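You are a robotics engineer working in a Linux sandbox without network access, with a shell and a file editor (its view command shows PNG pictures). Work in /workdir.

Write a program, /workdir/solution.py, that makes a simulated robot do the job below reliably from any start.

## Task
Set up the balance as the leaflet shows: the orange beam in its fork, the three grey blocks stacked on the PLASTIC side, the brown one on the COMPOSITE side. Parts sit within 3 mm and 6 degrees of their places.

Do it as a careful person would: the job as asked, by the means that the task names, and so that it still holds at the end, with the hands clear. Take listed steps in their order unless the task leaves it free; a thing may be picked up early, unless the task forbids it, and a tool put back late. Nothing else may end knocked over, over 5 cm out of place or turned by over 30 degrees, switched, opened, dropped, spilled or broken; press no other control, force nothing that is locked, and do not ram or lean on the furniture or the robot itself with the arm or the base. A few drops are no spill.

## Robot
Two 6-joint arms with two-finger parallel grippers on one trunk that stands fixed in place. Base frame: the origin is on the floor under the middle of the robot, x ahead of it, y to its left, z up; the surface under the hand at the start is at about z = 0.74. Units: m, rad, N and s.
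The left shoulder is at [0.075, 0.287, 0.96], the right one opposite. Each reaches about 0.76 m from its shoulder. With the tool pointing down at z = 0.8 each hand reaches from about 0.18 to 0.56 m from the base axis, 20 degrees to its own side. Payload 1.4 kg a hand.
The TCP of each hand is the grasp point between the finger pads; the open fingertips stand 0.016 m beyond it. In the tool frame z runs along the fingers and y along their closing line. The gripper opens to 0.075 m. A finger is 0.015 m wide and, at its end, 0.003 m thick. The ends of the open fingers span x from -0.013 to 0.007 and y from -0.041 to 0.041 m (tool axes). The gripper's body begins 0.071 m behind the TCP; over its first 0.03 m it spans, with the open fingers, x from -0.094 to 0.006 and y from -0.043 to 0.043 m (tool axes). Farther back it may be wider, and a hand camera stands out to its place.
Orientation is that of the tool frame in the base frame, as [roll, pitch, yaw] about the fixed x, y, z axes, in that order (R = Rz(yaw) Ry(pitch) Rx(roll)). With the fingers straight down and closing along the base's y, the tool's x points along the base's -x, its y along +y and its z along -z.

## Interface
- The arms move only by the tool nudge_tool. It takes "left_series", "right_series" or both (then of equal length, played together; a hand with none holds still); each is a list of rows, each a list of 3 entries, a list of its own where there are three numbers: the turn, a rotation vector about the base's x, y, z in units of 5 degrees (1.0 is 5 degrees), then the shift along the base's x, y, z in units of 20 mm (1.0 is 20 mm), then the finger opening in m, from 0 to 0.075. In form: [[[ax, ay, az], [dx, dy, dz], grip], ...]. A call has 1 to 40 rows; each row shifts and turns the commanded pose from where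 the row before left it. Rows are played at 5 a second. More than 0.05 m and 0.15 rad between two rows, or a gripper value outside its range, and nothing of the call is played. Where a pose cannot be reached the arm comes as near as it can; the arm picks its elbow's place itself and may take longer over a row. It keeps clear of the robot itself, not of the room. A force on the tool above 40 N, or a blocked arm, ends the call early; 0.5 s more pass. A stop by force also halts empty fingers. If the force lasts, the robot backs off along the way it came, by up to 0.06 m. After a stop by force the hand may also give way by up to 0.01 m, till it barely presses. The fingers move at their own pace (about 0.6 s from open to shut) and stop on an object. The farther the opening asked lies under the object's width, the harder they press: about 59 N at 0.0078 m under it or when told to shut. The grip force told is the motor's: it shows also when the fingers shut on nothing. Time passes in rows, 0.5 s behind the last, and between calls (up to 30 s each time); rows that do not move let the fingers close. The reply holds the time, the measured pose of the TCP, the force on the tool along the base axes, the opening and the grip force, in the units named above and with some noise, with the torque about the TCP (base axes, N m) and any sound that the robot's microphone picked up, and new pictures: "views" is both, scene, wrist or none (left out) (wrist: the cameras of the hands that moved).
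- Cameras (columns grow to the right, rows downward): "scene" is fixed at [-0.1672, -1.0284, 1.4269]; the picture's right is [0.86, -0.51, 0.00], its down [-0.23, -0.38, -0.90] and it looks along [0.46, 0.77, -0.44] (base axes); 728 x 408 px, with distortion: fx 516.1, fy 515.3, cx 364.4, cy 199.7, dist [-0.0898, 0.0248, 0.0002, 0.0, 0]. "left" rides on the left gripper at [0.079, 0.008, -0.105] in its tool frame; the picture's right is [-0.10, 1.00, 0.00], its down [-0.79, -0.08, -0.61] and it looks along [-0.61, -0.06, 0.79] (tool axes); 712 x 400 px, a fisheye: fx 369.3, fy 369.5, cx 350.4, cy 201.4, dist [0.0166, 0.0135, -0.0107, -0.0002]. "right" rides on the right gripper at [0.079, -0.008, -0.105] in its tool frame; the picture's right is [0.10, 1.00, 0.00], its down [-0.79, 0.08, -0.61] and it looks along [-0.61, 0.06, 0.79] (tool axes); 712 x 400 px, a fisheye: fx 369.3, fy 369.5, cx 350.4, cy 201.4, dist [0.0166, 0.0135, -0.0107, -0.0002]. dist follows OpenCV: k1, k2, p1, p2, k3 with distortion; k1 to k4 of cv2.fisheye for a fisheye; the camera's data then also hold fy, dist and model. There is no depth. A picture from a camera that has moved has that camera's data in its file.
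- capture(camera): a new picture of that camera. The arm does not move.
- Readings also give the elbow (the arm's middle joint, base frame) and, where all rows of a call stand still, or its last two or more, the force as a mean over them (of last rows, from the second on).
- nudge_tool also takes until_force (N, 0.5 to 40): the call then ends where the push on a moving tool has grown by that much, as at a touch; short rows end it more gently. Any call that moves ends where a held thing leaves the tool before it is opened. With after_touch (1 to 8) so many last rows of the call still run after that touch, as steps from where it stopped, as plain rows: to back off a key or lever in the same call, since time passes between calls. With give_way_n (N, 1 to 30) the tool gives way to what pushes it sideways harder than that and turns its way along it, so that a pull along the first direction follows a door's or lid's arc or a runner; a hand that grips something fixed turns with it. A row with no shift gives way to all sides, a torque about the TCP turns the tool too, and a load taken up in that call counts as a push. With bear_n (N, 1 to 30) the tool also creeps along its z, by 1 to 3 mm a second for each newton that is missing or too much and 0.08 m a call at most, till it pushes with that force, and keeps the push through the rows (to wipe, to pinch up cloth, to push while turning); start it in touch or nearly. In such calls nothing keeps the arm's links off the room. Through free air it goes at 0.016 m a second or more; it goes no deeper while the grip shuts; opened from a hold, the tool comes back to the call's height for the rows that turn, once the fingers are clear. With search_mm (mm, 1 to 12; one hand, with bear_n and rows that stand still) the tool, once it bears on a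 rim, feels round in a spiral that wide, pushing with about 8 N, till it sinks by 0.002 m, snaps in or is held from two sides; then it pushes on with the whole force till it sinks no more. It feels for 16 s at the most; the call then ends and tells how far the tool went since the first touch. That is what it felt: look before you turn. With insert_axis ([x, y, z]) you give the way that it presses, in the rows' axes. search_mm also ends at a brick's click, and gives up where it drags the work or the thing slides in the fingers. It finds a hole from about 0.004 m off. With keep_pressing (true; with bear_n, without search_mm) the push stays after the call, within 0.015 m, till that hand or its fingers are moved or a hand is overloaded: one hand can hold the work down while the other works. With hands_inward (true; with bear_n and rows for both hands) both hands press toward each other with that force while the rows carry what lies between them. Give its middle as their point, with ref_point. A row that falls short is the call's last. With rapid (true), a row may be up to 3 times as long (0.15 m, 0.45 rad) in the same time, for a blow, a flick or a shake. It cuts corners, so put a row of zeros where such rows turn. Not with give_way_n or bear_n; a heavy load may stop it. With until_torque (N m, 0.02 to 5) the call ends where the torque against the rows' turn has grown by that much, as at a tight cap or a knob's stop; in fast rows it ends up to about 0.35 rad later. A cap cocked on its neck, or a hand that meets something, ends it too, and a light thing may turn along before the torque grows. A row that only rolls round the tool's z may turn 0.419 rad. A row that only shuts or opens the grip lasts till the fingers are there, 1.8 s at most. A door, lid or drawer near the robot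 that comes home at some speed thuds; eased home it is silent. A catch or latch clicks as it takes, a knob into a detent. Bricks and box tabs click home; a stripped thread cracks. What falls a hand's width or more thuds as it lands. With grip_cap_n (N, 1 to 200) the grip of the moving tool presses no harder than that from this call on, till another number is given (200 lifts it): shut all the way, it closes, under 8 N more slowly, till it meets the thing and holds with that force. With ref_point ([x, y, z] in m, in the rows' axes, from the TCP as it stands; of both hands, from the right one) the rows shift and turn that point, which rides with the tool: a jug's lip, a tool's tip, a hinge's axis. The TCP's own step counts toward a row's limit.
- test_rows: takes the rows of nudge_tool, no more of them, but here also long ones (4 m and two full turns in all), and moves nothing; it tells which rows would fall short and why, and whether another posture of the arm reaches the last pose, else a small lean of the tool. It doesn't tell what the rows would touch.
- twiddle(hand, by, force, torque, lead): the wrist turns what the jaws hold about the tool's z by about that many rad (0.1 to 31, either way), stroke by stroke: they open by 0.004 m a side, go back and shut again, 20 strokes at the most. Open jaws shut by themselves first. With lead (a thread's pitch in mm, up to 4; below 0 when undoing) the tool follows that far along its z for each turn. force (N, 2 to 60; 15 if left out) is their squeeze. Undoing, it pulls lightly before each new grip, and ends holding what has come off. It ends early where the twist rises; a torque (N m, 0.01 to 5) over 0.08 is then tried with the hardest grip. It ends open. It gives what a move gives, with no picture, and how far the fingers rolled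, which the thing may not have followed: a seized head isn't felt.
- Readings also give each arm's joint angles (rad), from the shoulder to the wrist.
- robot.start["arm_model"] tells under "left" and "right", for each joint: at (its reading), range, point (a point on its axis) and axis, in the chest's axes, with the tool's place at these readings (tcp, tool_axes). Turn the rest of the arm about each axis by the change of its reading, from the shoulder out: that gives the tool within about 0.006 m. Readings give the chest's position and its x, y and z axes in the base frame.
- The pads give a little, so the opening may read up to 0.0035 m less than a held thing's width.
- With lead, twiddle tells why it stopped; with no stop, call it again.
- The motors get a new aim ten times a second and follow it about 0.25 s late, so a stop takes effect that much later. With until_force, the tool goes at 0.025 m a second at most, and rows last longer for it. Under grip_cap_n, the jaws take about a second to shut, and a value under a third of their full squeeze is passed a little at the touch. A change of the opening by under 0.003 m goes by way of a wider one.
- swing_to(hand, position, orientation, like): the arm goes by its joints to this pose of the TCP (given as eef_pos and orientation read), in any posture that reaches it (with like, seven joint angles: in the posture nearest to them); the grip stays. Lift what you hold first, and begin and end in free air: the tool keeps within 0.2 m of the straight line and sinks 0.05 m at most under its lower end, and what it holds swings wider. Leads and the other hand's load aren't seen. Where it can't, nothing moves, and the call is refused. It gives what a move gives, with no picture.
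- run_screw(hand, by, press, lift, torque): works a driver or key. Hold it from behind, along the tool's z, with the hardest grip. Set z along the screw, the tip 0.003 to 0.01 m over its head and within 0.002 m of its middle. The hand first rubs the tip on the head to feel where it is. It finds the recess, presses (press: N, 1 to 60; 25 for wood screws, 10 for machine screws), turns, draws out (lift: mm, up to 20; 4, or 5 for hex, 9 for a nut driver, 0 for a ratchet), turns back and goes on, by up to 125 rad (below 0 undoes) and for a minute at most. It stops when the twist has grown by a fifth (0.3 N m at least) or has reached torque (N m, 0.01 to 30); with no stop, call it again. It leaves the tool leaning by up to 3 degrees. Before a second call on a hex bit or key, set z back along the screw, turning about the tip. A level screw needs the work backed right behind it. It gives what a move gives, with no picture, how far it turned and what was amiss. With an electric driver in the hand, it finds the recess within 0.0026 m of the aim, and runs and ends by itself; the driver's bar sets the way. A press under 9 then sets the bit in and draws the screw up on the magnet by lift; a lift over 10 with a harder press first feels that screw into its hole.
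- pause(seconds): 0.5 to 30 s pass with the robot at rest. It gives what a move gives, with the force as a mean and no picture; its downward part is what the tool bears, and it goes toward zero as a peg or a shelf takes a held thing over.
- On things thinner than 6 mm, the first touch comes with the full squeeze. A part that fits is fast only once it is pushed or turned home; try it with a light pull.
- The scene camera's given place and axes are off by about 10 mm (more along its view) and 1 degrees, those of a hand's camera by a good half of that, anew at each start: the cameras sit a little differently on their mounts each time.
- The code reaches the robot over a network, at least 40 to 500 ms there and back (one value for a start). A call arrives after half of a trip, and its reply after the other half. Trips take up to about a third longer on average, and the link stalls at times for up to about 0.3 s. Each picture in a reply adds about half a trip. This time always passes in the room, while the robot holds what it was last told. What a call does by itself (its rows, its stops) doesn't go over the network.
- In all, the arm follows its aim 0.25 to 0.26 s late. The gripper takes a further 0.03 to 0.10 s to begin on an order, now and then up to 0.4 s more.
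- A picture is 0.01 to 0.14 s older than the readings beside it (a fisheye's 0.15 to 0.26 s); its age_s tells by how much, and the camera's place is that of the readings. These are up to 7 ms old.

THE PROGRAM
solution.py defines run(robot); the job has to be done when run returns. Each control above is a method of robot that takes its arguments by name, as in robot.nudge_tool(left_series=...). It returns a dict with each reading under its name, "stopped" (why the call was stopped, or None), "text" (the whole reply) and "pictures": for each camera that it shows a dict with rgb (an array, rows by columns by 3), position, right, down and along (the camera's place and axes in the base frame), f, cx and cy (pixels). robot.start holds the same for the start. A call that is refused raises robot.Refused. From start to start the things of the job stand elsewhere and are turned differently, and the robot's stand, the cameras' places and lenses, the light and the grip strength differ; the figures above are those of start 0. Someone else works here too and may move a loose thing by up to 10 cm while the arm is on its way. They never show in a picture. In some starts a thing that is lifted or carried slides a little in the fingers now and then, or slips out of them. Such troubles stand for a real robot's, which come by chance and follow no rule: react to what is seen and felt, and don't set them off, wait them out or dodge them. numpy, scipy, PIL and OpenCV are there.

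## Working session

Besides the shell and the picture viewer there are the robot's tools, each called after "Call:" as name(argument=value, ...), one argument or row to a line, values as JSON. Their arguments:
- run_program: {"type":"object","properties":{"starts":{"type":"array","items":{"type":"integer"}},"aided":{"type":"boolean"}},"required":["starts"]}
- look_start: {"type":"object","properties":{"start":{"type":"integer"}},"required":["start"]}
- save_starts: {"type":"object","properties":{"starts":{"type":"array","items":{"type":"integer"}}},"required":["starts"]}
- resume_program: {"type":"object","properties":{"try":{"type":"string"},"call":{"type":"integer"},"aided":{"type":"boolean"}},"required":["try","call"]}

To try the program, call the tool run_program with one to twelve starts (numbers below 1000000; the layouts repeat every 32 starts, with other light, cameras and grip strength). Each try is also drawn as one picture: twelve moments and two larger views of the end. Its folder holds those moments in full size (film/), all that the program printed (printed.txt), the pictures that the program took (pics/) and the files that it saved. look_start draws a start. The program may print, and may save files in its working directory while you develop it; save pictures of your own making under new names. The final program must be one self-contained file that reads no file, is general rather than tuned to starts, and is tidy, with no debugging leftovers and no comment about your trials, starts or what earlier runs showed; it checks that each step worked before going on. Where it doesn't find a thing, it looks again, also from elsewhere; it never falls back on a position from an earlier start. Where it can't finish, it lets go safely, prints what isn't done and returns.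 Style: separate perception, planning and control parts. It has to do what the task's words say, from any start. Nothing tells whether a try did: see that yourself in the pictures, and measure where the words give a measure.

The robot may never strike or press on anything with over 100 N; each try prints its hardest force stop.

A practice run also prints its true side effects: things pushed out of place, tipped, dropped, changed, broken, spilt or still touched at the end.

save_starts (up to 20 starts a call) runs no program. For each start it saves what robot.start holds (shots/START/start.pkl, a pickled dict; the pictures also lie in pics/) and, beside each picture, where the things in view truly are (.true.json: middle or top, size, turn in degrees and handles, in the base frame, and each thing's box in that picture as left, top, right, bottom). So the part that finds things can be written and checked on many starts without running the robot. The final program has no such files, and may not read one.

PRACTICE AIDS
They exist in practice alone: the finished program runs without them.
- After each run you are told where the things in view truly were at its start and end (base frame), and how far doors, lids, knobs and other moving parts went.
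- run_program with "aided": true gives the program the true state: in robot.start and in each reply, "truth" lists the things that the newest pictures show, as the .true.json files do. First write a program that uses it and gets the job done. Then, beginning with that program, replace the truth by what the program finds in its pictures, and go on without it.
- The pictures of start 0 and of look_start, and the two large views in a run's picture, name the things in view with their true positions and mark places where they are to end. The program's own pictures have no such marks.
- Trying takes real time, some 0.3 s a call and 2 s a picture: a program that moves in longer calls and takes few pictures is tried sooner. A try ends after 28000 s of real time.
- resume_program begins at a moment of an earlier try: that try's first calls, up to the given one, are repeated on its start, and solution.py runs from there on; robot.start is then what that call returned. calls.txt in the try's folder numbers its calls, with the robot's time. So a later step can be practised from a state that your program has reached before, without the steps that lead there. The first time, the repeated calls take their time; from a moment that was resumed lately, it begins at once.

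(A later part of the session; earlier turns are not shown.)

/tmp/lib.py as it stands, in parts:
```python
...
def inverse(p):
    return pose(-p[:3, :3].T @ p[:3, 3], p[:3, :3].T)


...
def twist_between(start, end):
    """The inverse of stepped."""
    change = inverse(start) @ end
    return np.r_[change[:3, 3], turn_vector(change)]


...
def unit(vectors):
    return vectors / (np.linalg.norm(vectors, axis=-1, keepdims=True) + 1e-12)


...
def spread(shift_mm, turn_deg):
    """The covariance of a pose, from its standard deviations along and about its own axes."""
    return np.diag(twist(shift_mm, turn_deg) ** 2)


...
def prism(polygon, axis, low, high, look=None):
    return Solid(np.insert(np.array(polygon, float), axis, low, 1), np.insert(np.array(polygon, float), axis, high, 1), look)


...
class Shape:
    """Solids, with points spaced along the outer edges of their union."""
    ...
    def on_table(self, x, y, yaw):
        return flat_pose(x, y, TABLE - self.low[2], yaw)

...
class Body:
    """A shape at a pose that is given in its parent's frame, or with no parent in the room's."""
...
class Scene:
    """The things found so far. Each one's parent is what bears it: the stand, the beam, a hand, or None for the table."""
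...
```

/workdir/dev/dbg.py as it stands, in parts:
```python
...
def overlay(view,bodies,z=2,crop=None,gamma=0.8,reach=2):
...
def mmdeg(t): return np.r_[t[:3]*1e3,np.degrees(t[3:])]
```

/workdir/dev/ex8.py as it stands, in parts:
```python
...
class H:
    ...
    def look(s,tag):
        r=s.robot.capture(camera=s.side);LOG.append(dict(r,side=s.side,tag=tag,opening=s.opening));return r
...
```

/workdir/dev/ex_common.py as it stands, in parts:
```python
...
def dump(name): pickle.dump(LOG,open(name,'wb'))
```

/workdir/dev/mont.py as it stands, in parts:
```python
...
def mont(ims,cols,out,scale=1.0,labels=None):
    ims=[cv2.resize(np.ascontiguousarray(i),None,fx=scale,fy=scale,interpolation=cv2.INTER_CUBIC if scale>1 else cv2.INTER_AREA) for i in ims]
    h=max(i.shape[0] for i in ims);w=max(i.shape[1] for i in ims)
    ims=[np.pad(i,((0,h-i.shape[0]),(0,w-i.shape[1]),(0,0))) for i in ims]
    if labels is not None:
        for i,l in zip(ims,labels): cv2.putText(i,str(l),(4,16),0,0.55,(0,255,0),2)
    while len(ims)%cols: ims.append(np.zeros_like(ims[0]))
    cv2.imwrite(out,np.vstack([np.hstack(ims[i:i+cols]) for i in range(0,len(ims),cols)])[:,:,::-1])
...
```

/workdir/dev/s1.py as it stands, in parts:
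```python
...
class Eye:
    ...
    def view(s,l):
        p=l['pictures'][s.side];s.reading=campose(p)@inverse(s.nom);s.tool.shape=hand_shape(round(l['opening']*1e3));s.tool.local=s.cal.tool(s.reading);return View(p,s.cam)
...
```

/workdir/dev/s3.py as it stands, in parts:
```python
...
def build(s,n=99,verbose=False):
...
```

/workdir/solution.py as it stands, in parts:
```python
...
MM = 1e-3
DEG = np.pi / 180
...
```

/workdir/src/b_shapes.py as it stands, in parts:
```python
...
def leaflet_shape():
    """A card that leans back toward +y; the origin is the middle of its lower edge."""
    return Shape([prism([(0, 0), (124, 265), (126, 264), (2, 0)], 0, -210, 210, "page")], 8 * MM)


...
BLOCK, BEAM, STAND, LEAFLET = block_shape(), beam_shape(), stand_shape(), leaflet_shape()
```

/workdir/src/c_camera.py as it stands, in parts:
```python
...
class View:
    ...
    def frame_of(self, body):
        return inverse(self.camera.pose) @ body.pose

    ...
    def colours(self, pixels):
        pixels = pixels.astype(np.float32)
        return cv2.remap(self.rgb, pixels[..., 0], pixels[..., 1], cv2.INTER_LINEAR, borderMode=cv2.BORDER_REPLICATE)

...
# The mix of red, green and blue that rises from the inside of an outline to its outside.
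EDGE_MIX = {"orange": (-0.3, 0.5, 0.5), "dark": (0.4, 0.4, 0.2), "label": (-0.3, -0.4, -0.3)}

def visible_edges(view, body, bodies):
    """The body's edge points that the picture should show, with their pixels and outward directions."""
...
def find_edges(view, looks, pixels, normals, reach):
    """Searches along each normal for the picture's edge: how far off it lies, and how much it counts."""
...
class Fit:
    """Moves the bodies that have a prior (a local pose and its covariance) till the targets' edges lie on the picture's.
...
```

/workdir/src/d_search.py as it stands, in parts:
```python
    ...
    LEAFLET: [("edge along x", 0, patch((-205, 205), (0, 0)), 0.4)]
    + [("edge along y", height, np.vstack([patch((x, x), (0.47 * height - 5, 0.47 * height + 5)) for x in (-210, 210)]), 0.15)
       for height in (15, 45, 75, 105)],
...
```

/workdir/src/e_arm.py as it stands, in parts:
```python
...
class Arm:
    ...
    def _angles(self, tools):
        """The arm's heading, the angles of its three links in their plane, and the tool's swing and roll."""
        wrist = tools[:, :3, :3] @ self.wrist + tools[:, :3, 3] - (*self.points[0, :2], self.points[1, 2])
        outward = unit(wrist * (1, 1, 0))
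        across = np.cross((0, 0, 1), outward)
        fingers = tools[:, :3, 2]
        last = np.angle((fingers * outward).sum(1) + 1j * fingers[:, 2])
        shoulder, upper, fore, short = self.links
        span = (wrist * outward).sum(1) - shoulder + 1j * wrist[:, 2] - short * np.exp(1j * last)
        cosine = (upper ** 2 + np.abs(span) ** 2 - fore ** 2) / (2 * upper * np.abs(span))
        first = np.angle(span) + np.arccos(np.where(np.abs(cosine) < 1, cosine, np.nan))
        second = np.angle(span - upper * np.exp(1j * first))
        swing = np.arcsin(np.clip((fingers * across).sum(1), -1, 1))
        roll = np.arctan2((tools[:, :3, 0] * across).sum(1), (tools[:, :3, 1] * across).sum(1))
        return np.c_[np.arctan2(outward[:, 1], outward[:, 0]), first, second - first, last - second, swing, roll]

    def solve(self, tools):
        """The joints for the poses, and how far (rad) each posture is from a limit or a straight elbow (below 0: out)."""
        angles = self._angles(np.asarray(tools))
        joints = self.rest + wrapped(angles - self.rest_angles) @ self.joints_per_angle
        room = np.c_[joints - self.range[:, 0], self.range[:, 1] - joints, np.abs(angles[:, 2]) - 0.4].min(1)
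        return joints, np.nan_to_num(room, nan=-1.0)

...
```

View /tmp/a.png

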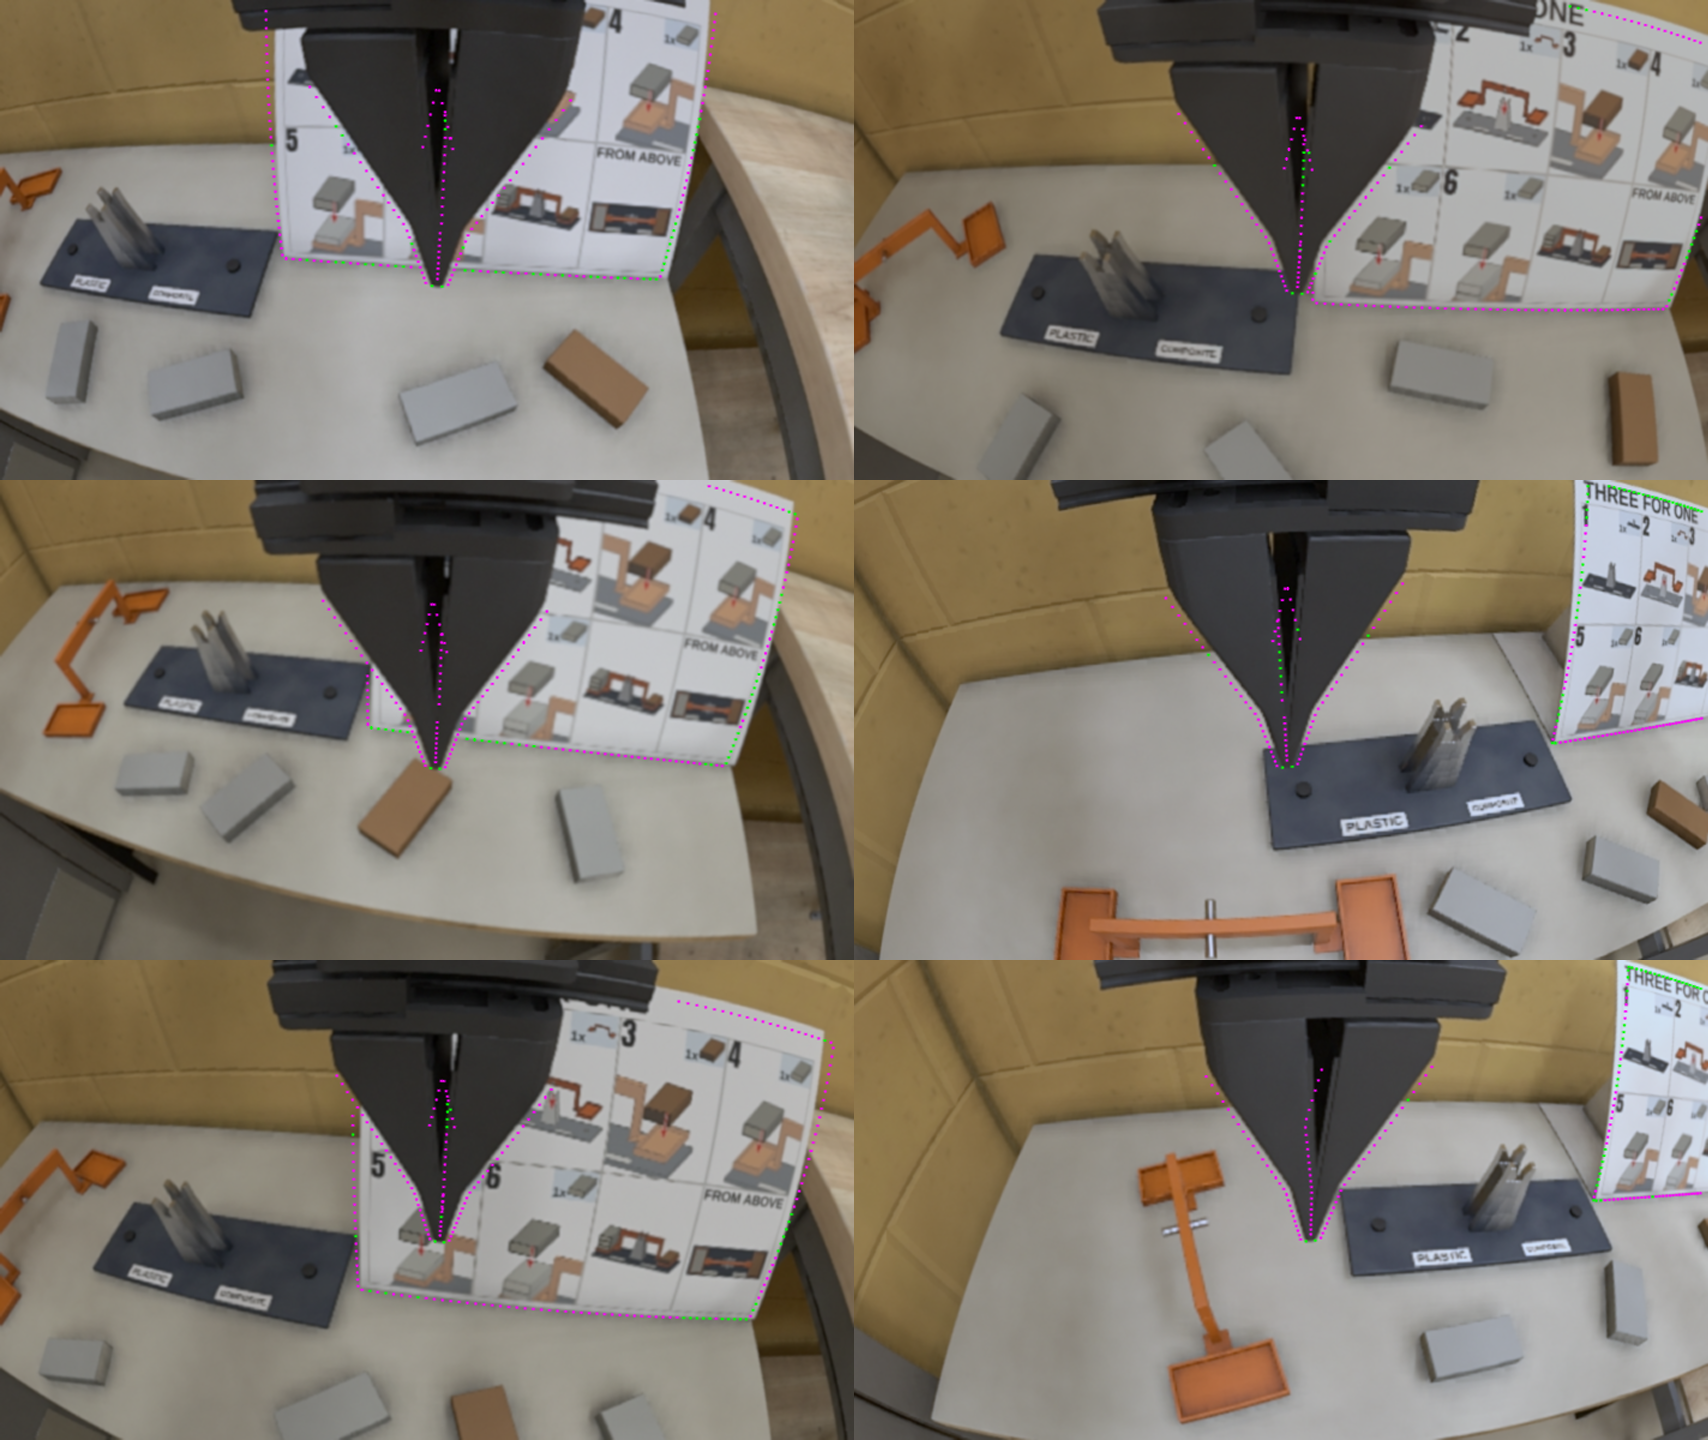

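```bash
cd /workdir && sed -i 's/"label": (-0.3, -0.4, -0.3)}/"label": (-0.3, -0.4, -0.3), "page": (0, -0.3, -0.7)}/' src/c_camera.py && cat > /tmp/v.py <<'E'
import sys;sys.path.insert(0,'dev')
from s3 import *
D=[]
for s,n in((0,4),(3,7),(21,7),(8,4),(13,7),(28,4)):
    sc,th,out,E=build(s,n)
    v,e,_,_=out[-1]
    S=[x for x in th if 'stand' in x['name']][0];W=STAND.on_table(*S['centre'][:2],-np.pi/2)@inverse(sc.one('stand').pose)
    T=[x for x in th if 'leaf' in x['name']][0]
    D.append((v,e,inverse(W)@LEAFLET.on_table(T['centre'][0]-0.0965,T['centre'][1],T['yaw']*DEG)))
for top in (100,106,112,118,124):
  for h in (262,266,270):
    Sh=Shape([prism([(0, 0), (top, h), (top+1, h), (1, 0)], 0, -210, 210, "page")], 8 * MM);r=[]
    for v,e,P in D:
        b=Body(Sh,P);f=Fit(v,[b],[b,e.tool],{b:(P,spread((8,8,.1),(.05,.05,6)))},WIDE);r.append(f.match[b])
    print(top,h,np.array(r),np.mean(r).round(2))
E
python /tmp/v.py
```

```text
100 262 [0.45 0.67 0.56 0.64 0.49 0.65] 0.58
100 266 [0.45 0.68 0.55 0.49 0.47 0.52] 0.53
100 270 [0.47 0.67 0.56 0.66 0.5  0.46] 0.56
106 262 [0.42 0.69 0.56 0.55 0.51 0.52] 0.54
106 266 [0.47 0.67 0.55 0.69 0.5  0.69] 0.59
106 270 [0.43 0.7  0.58 0.53 0.51 0.52] 0.55
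112 262 [0.46 0.65 0.56 0.5  0.52 0.54] 0.54
112 266 [0.44 0.66 0.58 0.74 0.52 0.57] 0.58
112 270 [0.44 0.66 0.56 0.54 0.5  0.53] 0.54
118 262 [0.48 0.65 0.6  0.72 0.53 0.71] 0.61
118 266 [0.45 0.69 0.58 0.51 0.52 0.49] 0.54
118 270 [0.46 0.67 0.58 0.52 0.53 0.51] 0.55
124 262 [0.47 0.67 0.62 0.67 0.56 0.66] 0.61
124 266 [0.47 0.67 0.61 0.5  0.54 0.49] 0.55
124 270 [0.62 0.69 0.6  0.74 0.53 0.7 ] 0.65
```

```bash
cd /workdir && cat >> /tmp/v.py <<'E'
Sh=Shape([prism([(0, 0), (124,270), (125, 270), (1, 0)], 0, -210, 210, "page")], 8 * MM);ims=[]
for v,e,P in D[:4]:
    b=Body(Sh,P);f=Fit(v,[b],[b,e.tool],{b:(P,spread((8,8,.1),(.05,.05,6)))},WIDE);ims.append(overlay(v,[b],2,crop=b)[:600,:850]);print(mmdeg(twist_between(P,b.local)))
mont(ims,2,'/tmp/a.png')
E
sed -i 's/for top in (100,106,112,118,124):/for top in ():/' /tmp/v.py; python /tmp/v.py
```

```text
[-4.05  2.88  0.02  0.   -0.01  0.09]
[ 1.15  2.19  0.   -0.   -0.    0.04]
[ 4.32  1.97 -0.   -0.    0.    0.52]
[-0.62  2.4   0.02  0.01  0.01 -0.  ]
```

View /tmp/a.png

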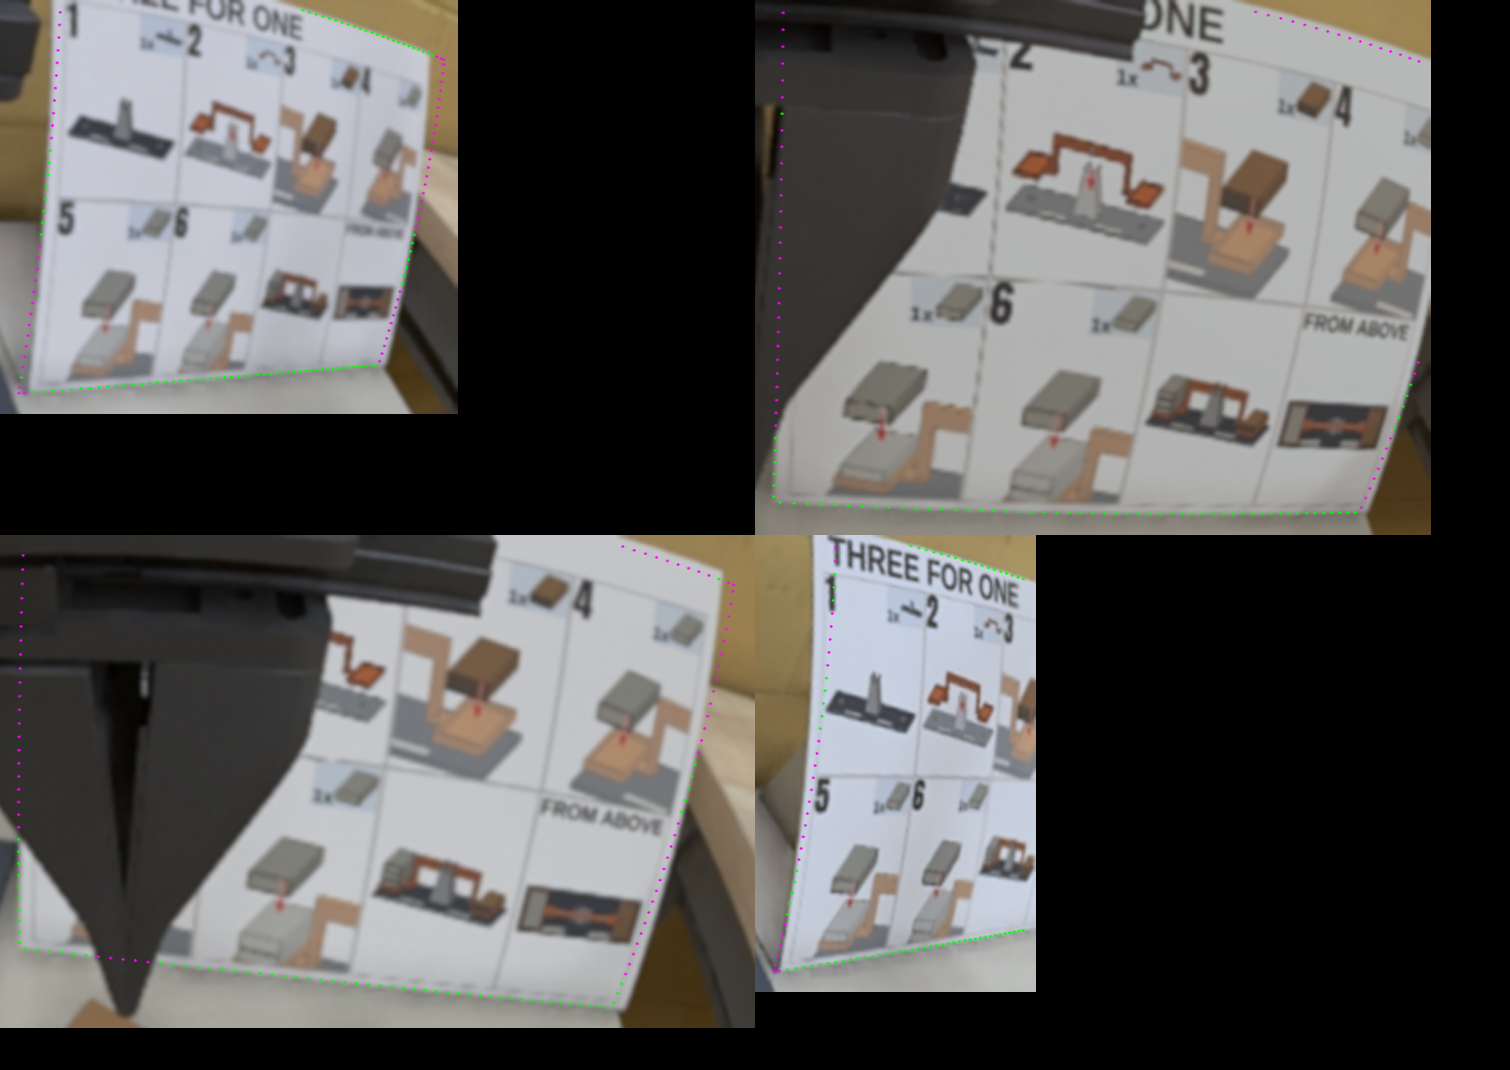

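```bash
cd /workdir && sed -i 's/for top in ():/for top in (136,142,148,154,160,170,185):/; s/for h in (262,266,270)/for h in (258,264)/' /tmp/v.py; python /tmp/v.py | head -14
```

```text
136 258 [0.61 0.69 0.53 0.69 0.63 0.74] 0.65
136 264 [0.55 0.68 0.57 0.52 0.62 0.5 ] 0.57
142 258 [0.7  0.74 0.67 0.64 0.67 0.7 ] 0.69
142 264 [0.83 0.76 0.62 0.79 0.68 0.68] 0.73
148 258 [0.73 0.73 0.86 0.75 0.69 0.76] 0.75
148 264 [0.93 0.76 0.82 0.95 0.67 0.99] 0.85
154 258 [0.63 0.78 0.82 0.77 0.7  0.79] 0.75
154 264 [0.82 0.94 0.88 0.8  0.82 0.98] 0.87
160 258 [0.52 0.8  0.74 0.83 0.68 0.62] 0.7
160 264 [0.64 0.82 0.96 0.76 0.62 0.77] 0.76
170 258 [0.65 0.89 0.61 0.57 0.73 0.65] 0.68
170 264 [0.42 0.77 0.66 0.58 0.47 0.53] 0.57
185 258 [0.49 0.66 0.66 0.52 0.54 0.64] 0.58
185 264 [0.52 0.7  0.63 0.57 0.56 0.59] 0.6
```

```bash
cd /workdir && sed -i 's/prism(\[(0, 0), (124, 265), (126, 264), (2, 0)\]/prism([(0, 0), (153, 264.5), (154, 264), (1, 0)]/' src/b_shapes.py && sed -i 's/0\.47 \* height/0.58 * height/g' src/d_search.py && (python dev/s3.py "(0,3,8,10,13,17)" v > /tmp/o1 & python dev/s3.py "(20,21,23,25,28,31)" v > /tmp/o2; wait; cat /tmp/o1 /tmp/o2 > /tmp/o; grep -E "missing|LOST" /tmp/o | cut -c1-200; grep '^     \[' /tmp/o | tr -d '[]' | python -c "
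import sys,numpy as np
np.set_printoptions(precision=2,suppress=True,linewidth=200)
a=np.loadtxt(sys.stdin);print(a.mean(0));print(a.std(0))"; echo; grep -E "^[0-9]+ (8|9|1[0-9]) " /tmp/o | cut -d'|' -f1 | head -70)
```

```text
0 8 l [-1.7  1.8  1.8 -0.6  0.5  0.3] st1.00 br0.76 | grey:0.41/0.9 None:0.21/0.8 grey:0.19/1.0 brown:0.43/1.0 grey:0.13/1.0 brown:0.37/0.0 None:0.19/0.9 brown:0.35/0.0 None:0.30/1.0 grey:0.24/1.0 LOS
0 missing [] [('st', 0), ('be', 3), ('gr', 2), ('gr', 2), ('le', 95), ('br', 6), ('gr', 5)]
3 missing [] [('st', 0), ('be', 2), ('gr', 7), ('gr', 2), ('br', 2), ('gr', 3), ('le', 94)]
8 missing [] [('st', 0), ('be', 3), ('gr', 5), ('gr', 6), ('br', 5), ('gr', 6), ('le', 94)]
10 missing [] [('st', 0), ('be', 3), ('gr', 3), ('le', 94), ('br', 3), ('gr', 5), ('gr', 5)]
13 13 r [-0.  -0.1 -1.1  0.  -0.  -0.1]  | beam:0.34/0.7 beam:0.34/0.7 LOST 3.5
13 missing [] [('st', 0), ('gr', 3), ('gr', 4), ('gr', 6), ('br', 5), ('le', 97), ('be', 4)]
17 missing [] [('st', 0), ('gr', 4), ('be', 2), ('br', 4), ('gr', 6), ('gr', 6), ('le', 95)]
20 missing ['leaflet'] [('st', 0), ('gr', 4), ('br', 4), ('gr', 5), ('be', 2), ('gr', 4)]
21 missing [] [('st', 0), ('gr', 5), ('be', 2), ('gr', 4), ('br', 3), ('gr', 4), ('le', 95)]
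23 8 l [ 9.7  3.4 19.8 -1.4  4.6  0.6] st0.94 be0.99 | brown:0.78/1.0 brown:0.56/1.0 brown:0.50/1.0 grey:0.38/1.0 grey:0.17/1.0 grey:0.28/1.0 None:0.31/0.9 None:0.32/1.0 brown:0.30/0.0 None:0.34/1.0 L
23 10 l [-2.   1.  -1.   0.3 -1.1 -0.3] gr0.50 | None:0.39/1.0 grey:0.34/1.0 None:0.28/1.0 None:0.37/1.0 grey:0.40/1.0 None:0.23/0.8 brown:0.41/0.9 brown:0.32/1.0 brown:0.52/1.0 grey:0.30/1.0 LOST 4.4
[-0.06  0.04 -0.15  0.02  0.14 -0.48  0.    0.27  0.05 -0.12  0.09  0.    0.48  0.11 -0.83 -0.04 -0.38 -0.17  0.13 -0.1 ]
[0.32 0.19 0.39 1.05 0.83 0.52 0.   0.4  0.29 0.47 0.11 0.   0.58 0.35 0.93 0.26 0.25 0.51 0.66 0.43]

0 8 l [-1.7  1.8  1.8 -0.6  0.5  0.3] st1.00 br0.76 
0 9 l [-2.2  1.1  0.9 -0.3  0.7  0.4] st0.99 gr0.74 br0.75 
0 10 l [ 0.4  0.4 -1.2  0.4 -0.3 -0.3] br0.84 gr0.94 
0 11 l [ 0.8 -2.1  0.   0.3  0.  -0. ] st0.96 be0.90 
0 12 r [-0.4  0.1 -0.7  0.1  0.1  0. ] st0.96 gr0.89 gr0.96 br1.00 gr0.92 
3 8 l [ 0.2 -1.5  1.4  0.  -0.1 -0. ] st0.98 be1.00 gr0.84 
3 9 l [ 0.5 -1.1  0.3 -0.  -0.   0. ] st0.96 be1.00 gr0.88 
3 10 l [ 1.8  0.9  0.7 -0.2  0.1 -0. ] st0.98 be0.98 gr0.87 
3 11 r [ 3.6 -1.2  1.7 -0.1 -0.1 -0.3] st0.98 be1.00 
3 12 r [-1.6  2.3  1.2  0.5 -0.1 -0.3] st0.98 be0.99 
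3 13 r [ 5.1 -2.1  1.5 -0.1  0.3 -0.1] st0.98 be0.96 gr0.61 
3 14 r [-1.6  1.3 -1.8 -0.4 -0.   0.5] st0.98 be0.99 gr0.87 
8 8 l [-2.1  1.5  2.3  0.1  1.   0.4] st0.91 br0.84 gr0.97 
8 9 l [ 2.1 -1.   0.7  0.4 -0.4 -0. ] st0.94 br0.94 gr0.98 
8 10 l [-2.6 -1.3  1.1 -0.6 -0.3 -0.2] st0.76 be0.99 
8 11 r [ 3.2  3.5  3.2 -0.6 -0.5 -0.1] st0.96 
8 12 r [ 0.4  1.4  0.5 -0.  -0.1 -0.1] st0.95 
8 13 r [ 9.8 -1.4 -0.6  0.3  0.6  0.2] st0.93 be1.00 gr0.76 gr0.86 br0.94 
8 14 r [ 0.5 -0.9  0.1 -0.2 -0.1 -0.3] st0.92 be1.00 gr0.89 
8 15 r [-0.6 -0.7  0.2  0.3  0.   0.3] st0.94 gr0.93 br1.00 gr1.00 
10 8 l [-6.   1.3 -4.4  0.3 -0.7  0. ] st0.94 be0.99 gr0.95 br0.96 gr0.86 gr0.97 
10 9 l [ 4.3  1.7 -1.  -0.1  1.   0.2] st0.91 be1.00 gr0.88 br0.73 gr0.99 gr0.98 
10 10 r [ 2.5 -2.9  4.2 -0.1  1.2  0. ] st0.88 be0.93 gr0.78 br0.74 
10 11 r [ 0.6  3.   3.6 -0.3 -0.8 -0.4] st0.98 be1.00 gr0.88 br0.98 
10 12 r [ 0.4 -1.6  0.1  0.1 -0.   0.2] st0.98 be1.00 gr0.91 br0.98 
13 8 l [ 1.  -0.3  5.6 -0.7  0.6  0.4] st0.99 gr0.85 br0.66 
13 9 l [-1.6  3.9 -3.6  0.4 -0.1  0.1] st0.91 gr0.90 gr0.91 br0.95 
13 10 l [ 2.7 -1.8 -0.1  1.2 -0.1 -0.4] st1.00 be1.00 
13 11 l [-2.3  0.  -0.2 -0.3 -0.1 -0.2] st0.97 be1.00 
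13 12 l [ 0.6 -0.2 -0.9  0.4 -0.1  0.1] be0.94 
13 13 r [-0.  -0.1 -1.1  0.  -0.  -0.1]  
13 14 r [ 2.6  0.7  5.6  0.3  0.3 -0.1] st0.94 
13 15 r [-1.5 -1.  -1.7 -0.2 -0.3 -0. ] st0.96 be0.99 
13 16 r [ 3.5  2.1  1.6  1.  -0.2 -0.3] st0.94 gr0.74 br0.92 be0.87 
17 8 l [-1.4  2.1 -2.1 -0.2  0.2  0. ] st0.94 gr0.80 be0.98 br0.82 
17 9 l [-0.4 -1.9 -0.5  0.2 -0.   0.2] st0.98 gr1.00 be0.99 
17 10 l [ 0.3  2.3  0.4 -0.3  0.2 -0.3] st0.98 gr1.00 be0.98 br1.00 
17 11 r [ 0.4 -0.3 -0.5 -0.1  0.  -0.1]  
20 8 r [-4.3 -1.2  4.7 -0.1 -0.  -0.2] st0.99 gr0.84 br0.77 gr0.96 be0.94 gr0.77 
20 9 r [ 7.3 -2.6 -3.3 -0.   0.6  0.1] st0.93 gr0.91 br0.86 gr0.97 be0.67 gr0.66 
20 10 r [-1.5  3.4  0.4 -0.3 -0.1  0.1] st0.89 gr0.95 br0.84 gr0.97 be0.99 gr0.95 
20 11 r [ 0.8  1.3  0.  -0.  -0.  -0.3] st0.88 gr0.94 br0.76 gr0.96 be0.99 gr0.92 
21 8 l [-2.3 -0.1  0.2 -0.  -0.   0. ] st0.96 be0.98 gr0.95 br0.63 
21 9 l [ 0.1 -0.6  0.3 -0.1  0.   0. ] st0.97 be0.99 gr0.92 br0.62 
21 10 l [ 2.2  0.2 -0.3 -0.1  0.3  0.2] st0.89 gr0.65 be0.88 gr0.65 br0.70 gr0.98 
21 11 l [ 2.   0.3  0.7 -0.1 -0.2  0.3] st0.96 gr0.69 be0.94 gr0.64 br0.70 gr1.00 
21 12 r [-2.6  0.5  2.4 -0.5  0.1  0. ] st0.96 gr0.83 be0.98 gr0.91 br0.99 gr0.96 
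21 13 r [ 5.1 -3.2 -1.2  0.6  0.2 -0.1] st0.80 gr0.94 gr0.99 br0.88 gr0.99 
21 14 r [-1.2  5.   0.5 -0.2 -0.5 -0. ] st0.88 gr1.00 gr0.86 br0.99 gr0.97 
21 15 r [-0.6 -0.1  0.3  0.1 -0.   0.1] st0.91 gr0.79 br1.00 gr0.98 
23 8 l [ 9.7  3.4 19.8 -1.4  4.6  0.6] st0.94 be0.99 
23 9 l [ 4.3 -2.3  2.2 -0.2  1.4  0.3] st0.97 gr0.75 be0.99 
23 10 l [-2.   1.  -1.   0.3 -1.1 -0.3] gr0.50 
23 11 l [ 0.2  0.1  0.  -0.   0.  -0. ]  
23 12 r [-0.1 -0.8 -2.2 -0.8 -0.1  0.1] gr0.94 
23 13 r [ 0.4 -0.2  1.1  0.2  0.9 -0.1] gr0.87 br0.86 Traceback (most recent call last):
  File "/workdir/dev/s3.py", line 22, in <module>
    S=[x for x in th if 'stand' in x['name']][0];W=STAND.on_table(*S['centre'][:2],-np.pi/2)@inverse(sc.one('stand').pose)
                                                                                                     ^^^^^^^^^^^^^^^^^^^^
AttributeError: 'NoneType' object has no attribute 'pose'
```

```bash
cd /workdir && cat > /tmp/v.py <<'E'
import sys;sys.path.insert(0,'dev')
from s3 import *
ims=[]
for s,n in((21,11),(0,9),(13,14),(8,11),(20,10),(20,7)):
    sc,th,out,E=build(s,n,s==20 and n==7)
    v,e,_,_=out[-1]
    ims.append(overlay(v,sc.things+[e.tool],1))
mont(ims,2,'/tmp/a.png',1.25)
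E
python /tmp/v.py | cut -c1-130
```

```text
20 0 l [ 0.  0.  0. -0. -0. -0.]  |   1.4
20 1 l [-3.8 -5.6 -3.6 -1.6  0.4  0.6] st0.93 | leaflet:0.08/0.9 leaflet:0.43/0.8 beam:0.95/0.3 beam:0.96/0.3 None:0.48/0.0 grey:0
20 2 l [-7.6  1.2  2.5 -0.4 -0.5 -0.1] st0.91 | leaflet:0.28/0.0 leaflet:0.33/0.0 beam:1.00/0.2 beam:1.00/0.2 grey:0.95/1.0 None:0
20 3 l [ 0.4  0.1 -0.9  0.  -0.2  0.2] st0.92 gr0.94 | leaflet:0.29/0.0 leaflet:0.52/0.0 beam:0.90/0.4 beam:0.90/0.4 brown:0.83/0.
20 4 r [ 0.  0.  0.  0. -0.  0.]  |   1.3
20 5 r [-24.6 -13.7  -0.5  -0.7  -2.1  -4.8] st0.96 gr0.84 | leaflet:0.38/0.7 leaflet:0.34/0.6 beam:0.81/0.0 beam:0.81/0.0 brown:0
20 6 r [-0.8 -0.9 -5.2  0.8  0.5  0.4] st0.99 gr0.90 br0.95 gr0.96 | leaflet:0.28/0.6 leaflet:0.56/0.5 beam:0.83/1.0 beam:0.83/0.7
```

View /tmp/a.png

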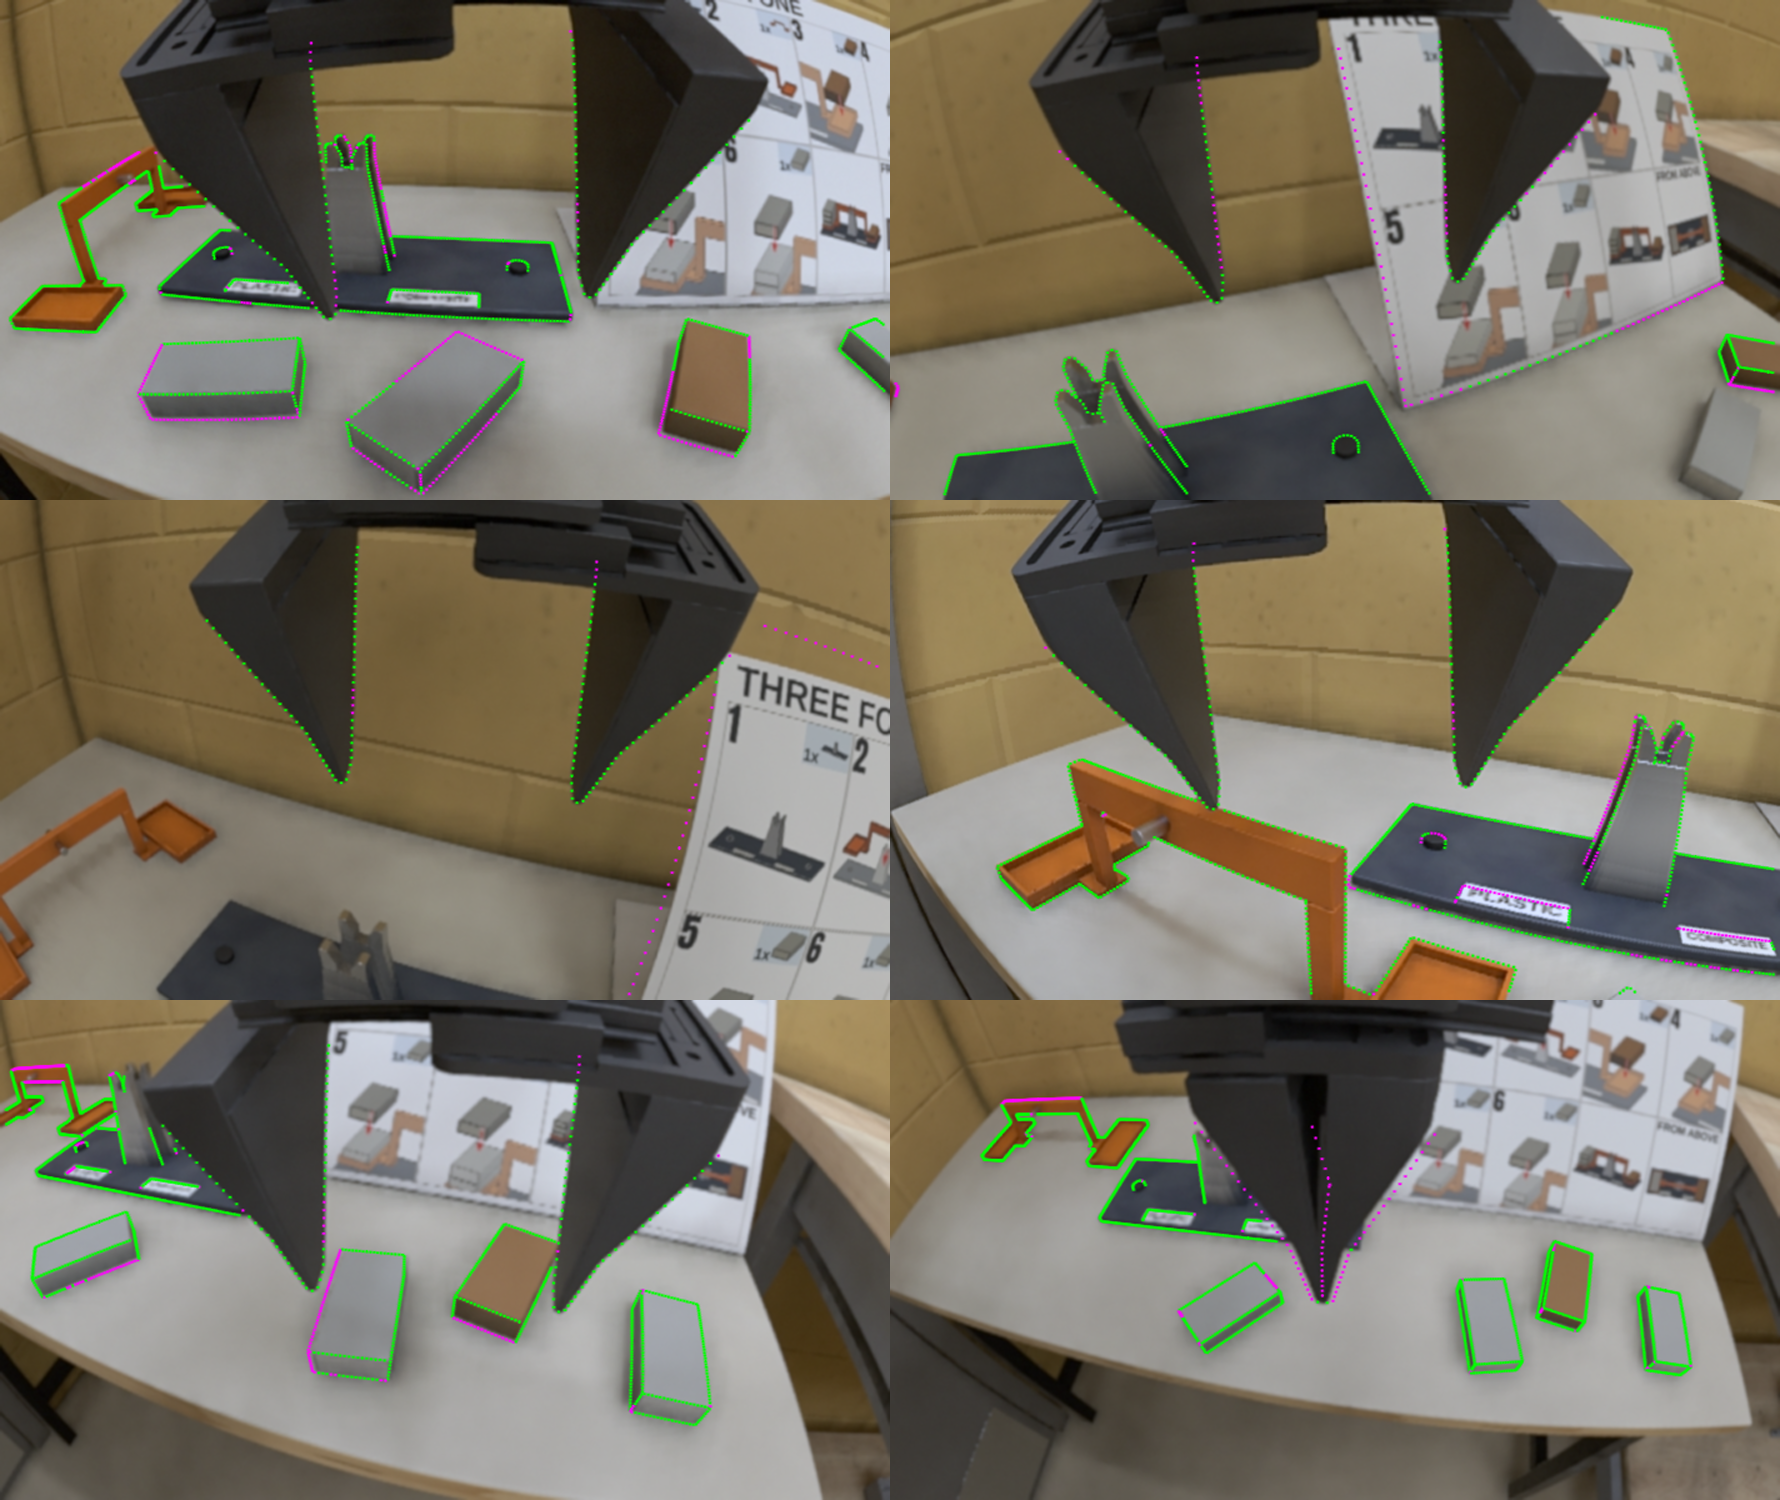

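```bash
cd /workdir && cat > /tmp/v.py <<'E'
import sys;sys.path.insert(0,'dev')
from s3 import *
ims=[]
sc,th,out,E=build(21,12)
v,e,_,_=out[-1]
im=np.clip(v.rgb*1.3,0,255).astype(np.uint8)[::-1,::-1]
ims.append(cv2.resize(im[200:400,90:640],None,fx=3,fy=3,interpolation=cv2.INTER_CUBIC))
ims.append(overlay(v,sc.things,3,gamma=0.7)[600:1200,270:1920])
mont(ims,1,'/tmp/a.png',1)
E
python /tmp/v.py | cut -c1-130
```

```text
(no output)
```

View /tmp/a.png

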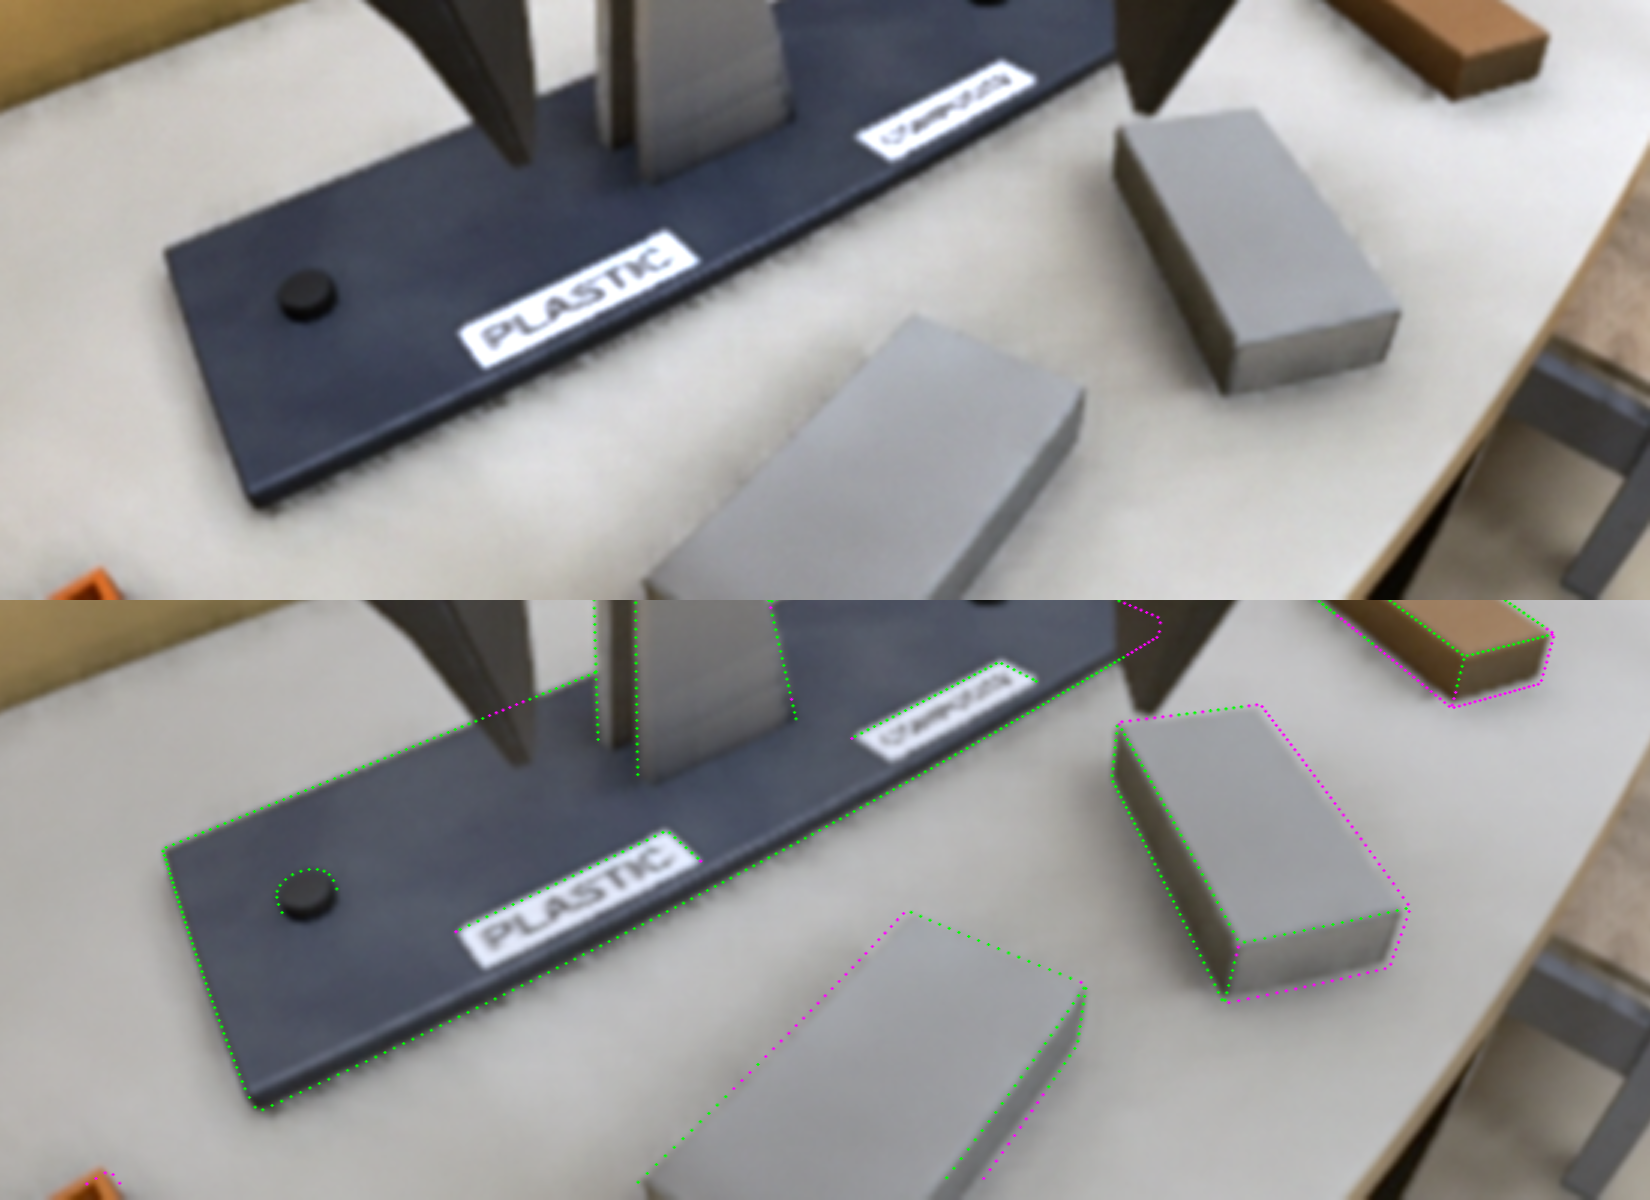

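```bash
cd /workdir && cat > /tmp/v.py <<'E'
import sys;sys.path.insert(0,'dev')
from s3 import *
R=[]
old=Scene._track
def tr(s,view,hand):
    T=old(s,view,hand);bodies=s.things+[hand.tool]
    if s.one('stand') not in T: return T
    for b in T:
        idx,u,n=visible_edges(view,b,bodies);sh=b.shape
        if not len(idx): continue
        f,w=find_edges(view,sh.look[idx],u,n,3)
        at=view.frame_of(b);eye=inverse(at)[:3,3];P=sh.points[idx];sight=unit(eye-P);d=np.linalg.norm(eye-P,axis=1)
        o=unit(np.cross(sh.along[idx],sight));m=(sh.face_a+sh.face_b)[idx];diag=np.abs((o*m).sum(1))-1
        outline=np.minimum((sight*sh.face_a[idx]).sum(1),(sight*sh.face_b[idx]).sum(1))<0
        ci=view.colours((u-3*n)[None])[0].mean(1);co=view.colours((u+3*n)[None])[0].mean(1)
        for k in np.flatnonzero((w>.3)&outline): R.append((b.name,sh.look[idx][k],f[k],diag[k],0.369/d[k],(co[k]-ci[k])/(co[k]+ci[k]),P[k][2]>0,S))
    return T
Scene._track=tr
for S in (0,3,8,10,21,28): build(S)
pickle.dump(R,open('/tmp/R.pkl','wb'))
for nm in('grey','brown'):
  for S in (None,0,3,8,10,21,28):
    A=np.array([r[2:] for r in R if r[0]==nm and S in(None,r[-1])],float);X=np.c_[np.ones(len(A)),A[:,2],A[:,1]*A[:,2],A[:,3]]
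    c=np.linalg.lstsq(X,A[:,0],rcond=None)[0];print(nm,S,len(A),'px,mm,round,contrast',c,np.std(A[:,0]-X@c).round(2),A[:,0].mean().round(2))
E
python /tmp/v.py | cut -c1-130
```

```text
numpy/linalg/_linalg.py:2431: RuntimeWarning: invalid value encountered in det
  r = _umath_linalg.det(a, signature=signature)
Traceback (most recent call last):
  File "/tmp/v.py", line 19, in <module>
    for S in (0,3,8,10,21,28): build(S)
                               ~~~~~^^^
  File "/workdir/dev/s3.py", line 15, in build
    seen=sc.observe(e)
  File "/tmp/lib.py", line 683, in observe
    seen = self._track(view, hand)
  File "/tmp/v.py", line 6, in tr
    T=old(s,view,hand);bodies=s.things+[hand.tool]
  File "/tmp/lib.py", line 719, in _track
    priors[hand.tool] = hand.calibration.prior(hand.reading)
                        ~~~~~~~~~~~~~~~~~~~~~~^^^^^^^^^^^^^^
  File "/tmp/lib.py", line 617, in prior
    tool, _, covariance = self._linearised(reading)
                          ~~~~~~~~~~~~~~~~^^^^^^^^^
  File "/tmp/lib.py", line 613, in _linearised
    slopes = np.array([twist_between(tool, other) for other in nudged]).T / 1e-5
                       ~~~~~~~~~~~~~^^^^^^^^^^^^^
  File "/tmp/lib.py", line 58, in twist_between
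    return np.r_[change[:3, 3], turn_vector(change)]
                                ~~~~~~~~~~~^^^^^^^^
  File "/tmp/lib.py", line 23, in turn_vector
    return Rotation.from_matrix(matrix[:3, :3]).as_rotvec()
           ~~~~~~~~~~~~~~~~~~~~^^^^^^^^^^^^^^^^
  File "scipy/spatial/transform/_rotation.pyx", line 1159, in scipy.spatial.transform._rotation.Rotation.from_matrix
numpy.linalg.LinAlgError: SVD did not converge
```

```bash
cd /workdir && sed -i 's/np.arccos(np.where(np.abs(cosine) < 1, cosine, np.nan))/np.arccos(np.clip(cosine, -1, 1))/; s/return joints, np.nan_to_num(room, nan=-1.0)/return joints, room/' src/e_arm.py && python /tmp/v.py | cut -c1-130
```

```text
grey None 13159 px,mm,round,contrast [-0.25  0.24 -1.51  0.35] 0.62 -0.39
grey 0 2252 px,mm,round,contrast [-0.38  0.08 -0.64  0.42] 0.62 -0.41
grey 3 1761 px,mm,round,contrast [-1.32  1.54 -1.48  0.74] 0.68 -0.31
grey 8 2036 px,mm,round,contrast [-0.32  0.23 -0.82  0.38] 0.63 -0.3
grey 10 2319 px,mm,round,contrast [-0.2   0.22 -1.43 -0.14] 0.54 -0.37
grey 21 2934 px,mm,round,contrast [ 0.34 -0.4  -1.57  0.25] 0.59 -0.45
grey 28 1857 px,mm,round,contrast [-0.17  0.27 -2.6   1.11] 0.55 -0.47
brown None 4199 px,mm,round,contrast [-0.14  0.44 -1.61 -0.98] 0.47 -0.48
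brown 0 677 px,mm,round,contrast [-0.77  1.79 -2.65 -1.22] 0.32 -0.3
brown 3 334 px,mm,round,contrast [-2.15  1.96  0.32  0.39] 0.23 -0.42
brown 8 569 px,mm,round,contrast [-0.48  0.56 -1.41  0.01] 0.37 -0.29
brown 10 741 px,mm,round,contrast [ 0.27 -0.13 -1.32 -0.81] 0.47 -0.61
brown 21 1382 px,mm,round,contrast [-0.25  0.4  -0.67 -1.47] 0.53 -0.49
brown 28 496 px,mm,round,contrast [-0.93  1.08 -1.14 -1.04] 0.35 -0.74
```

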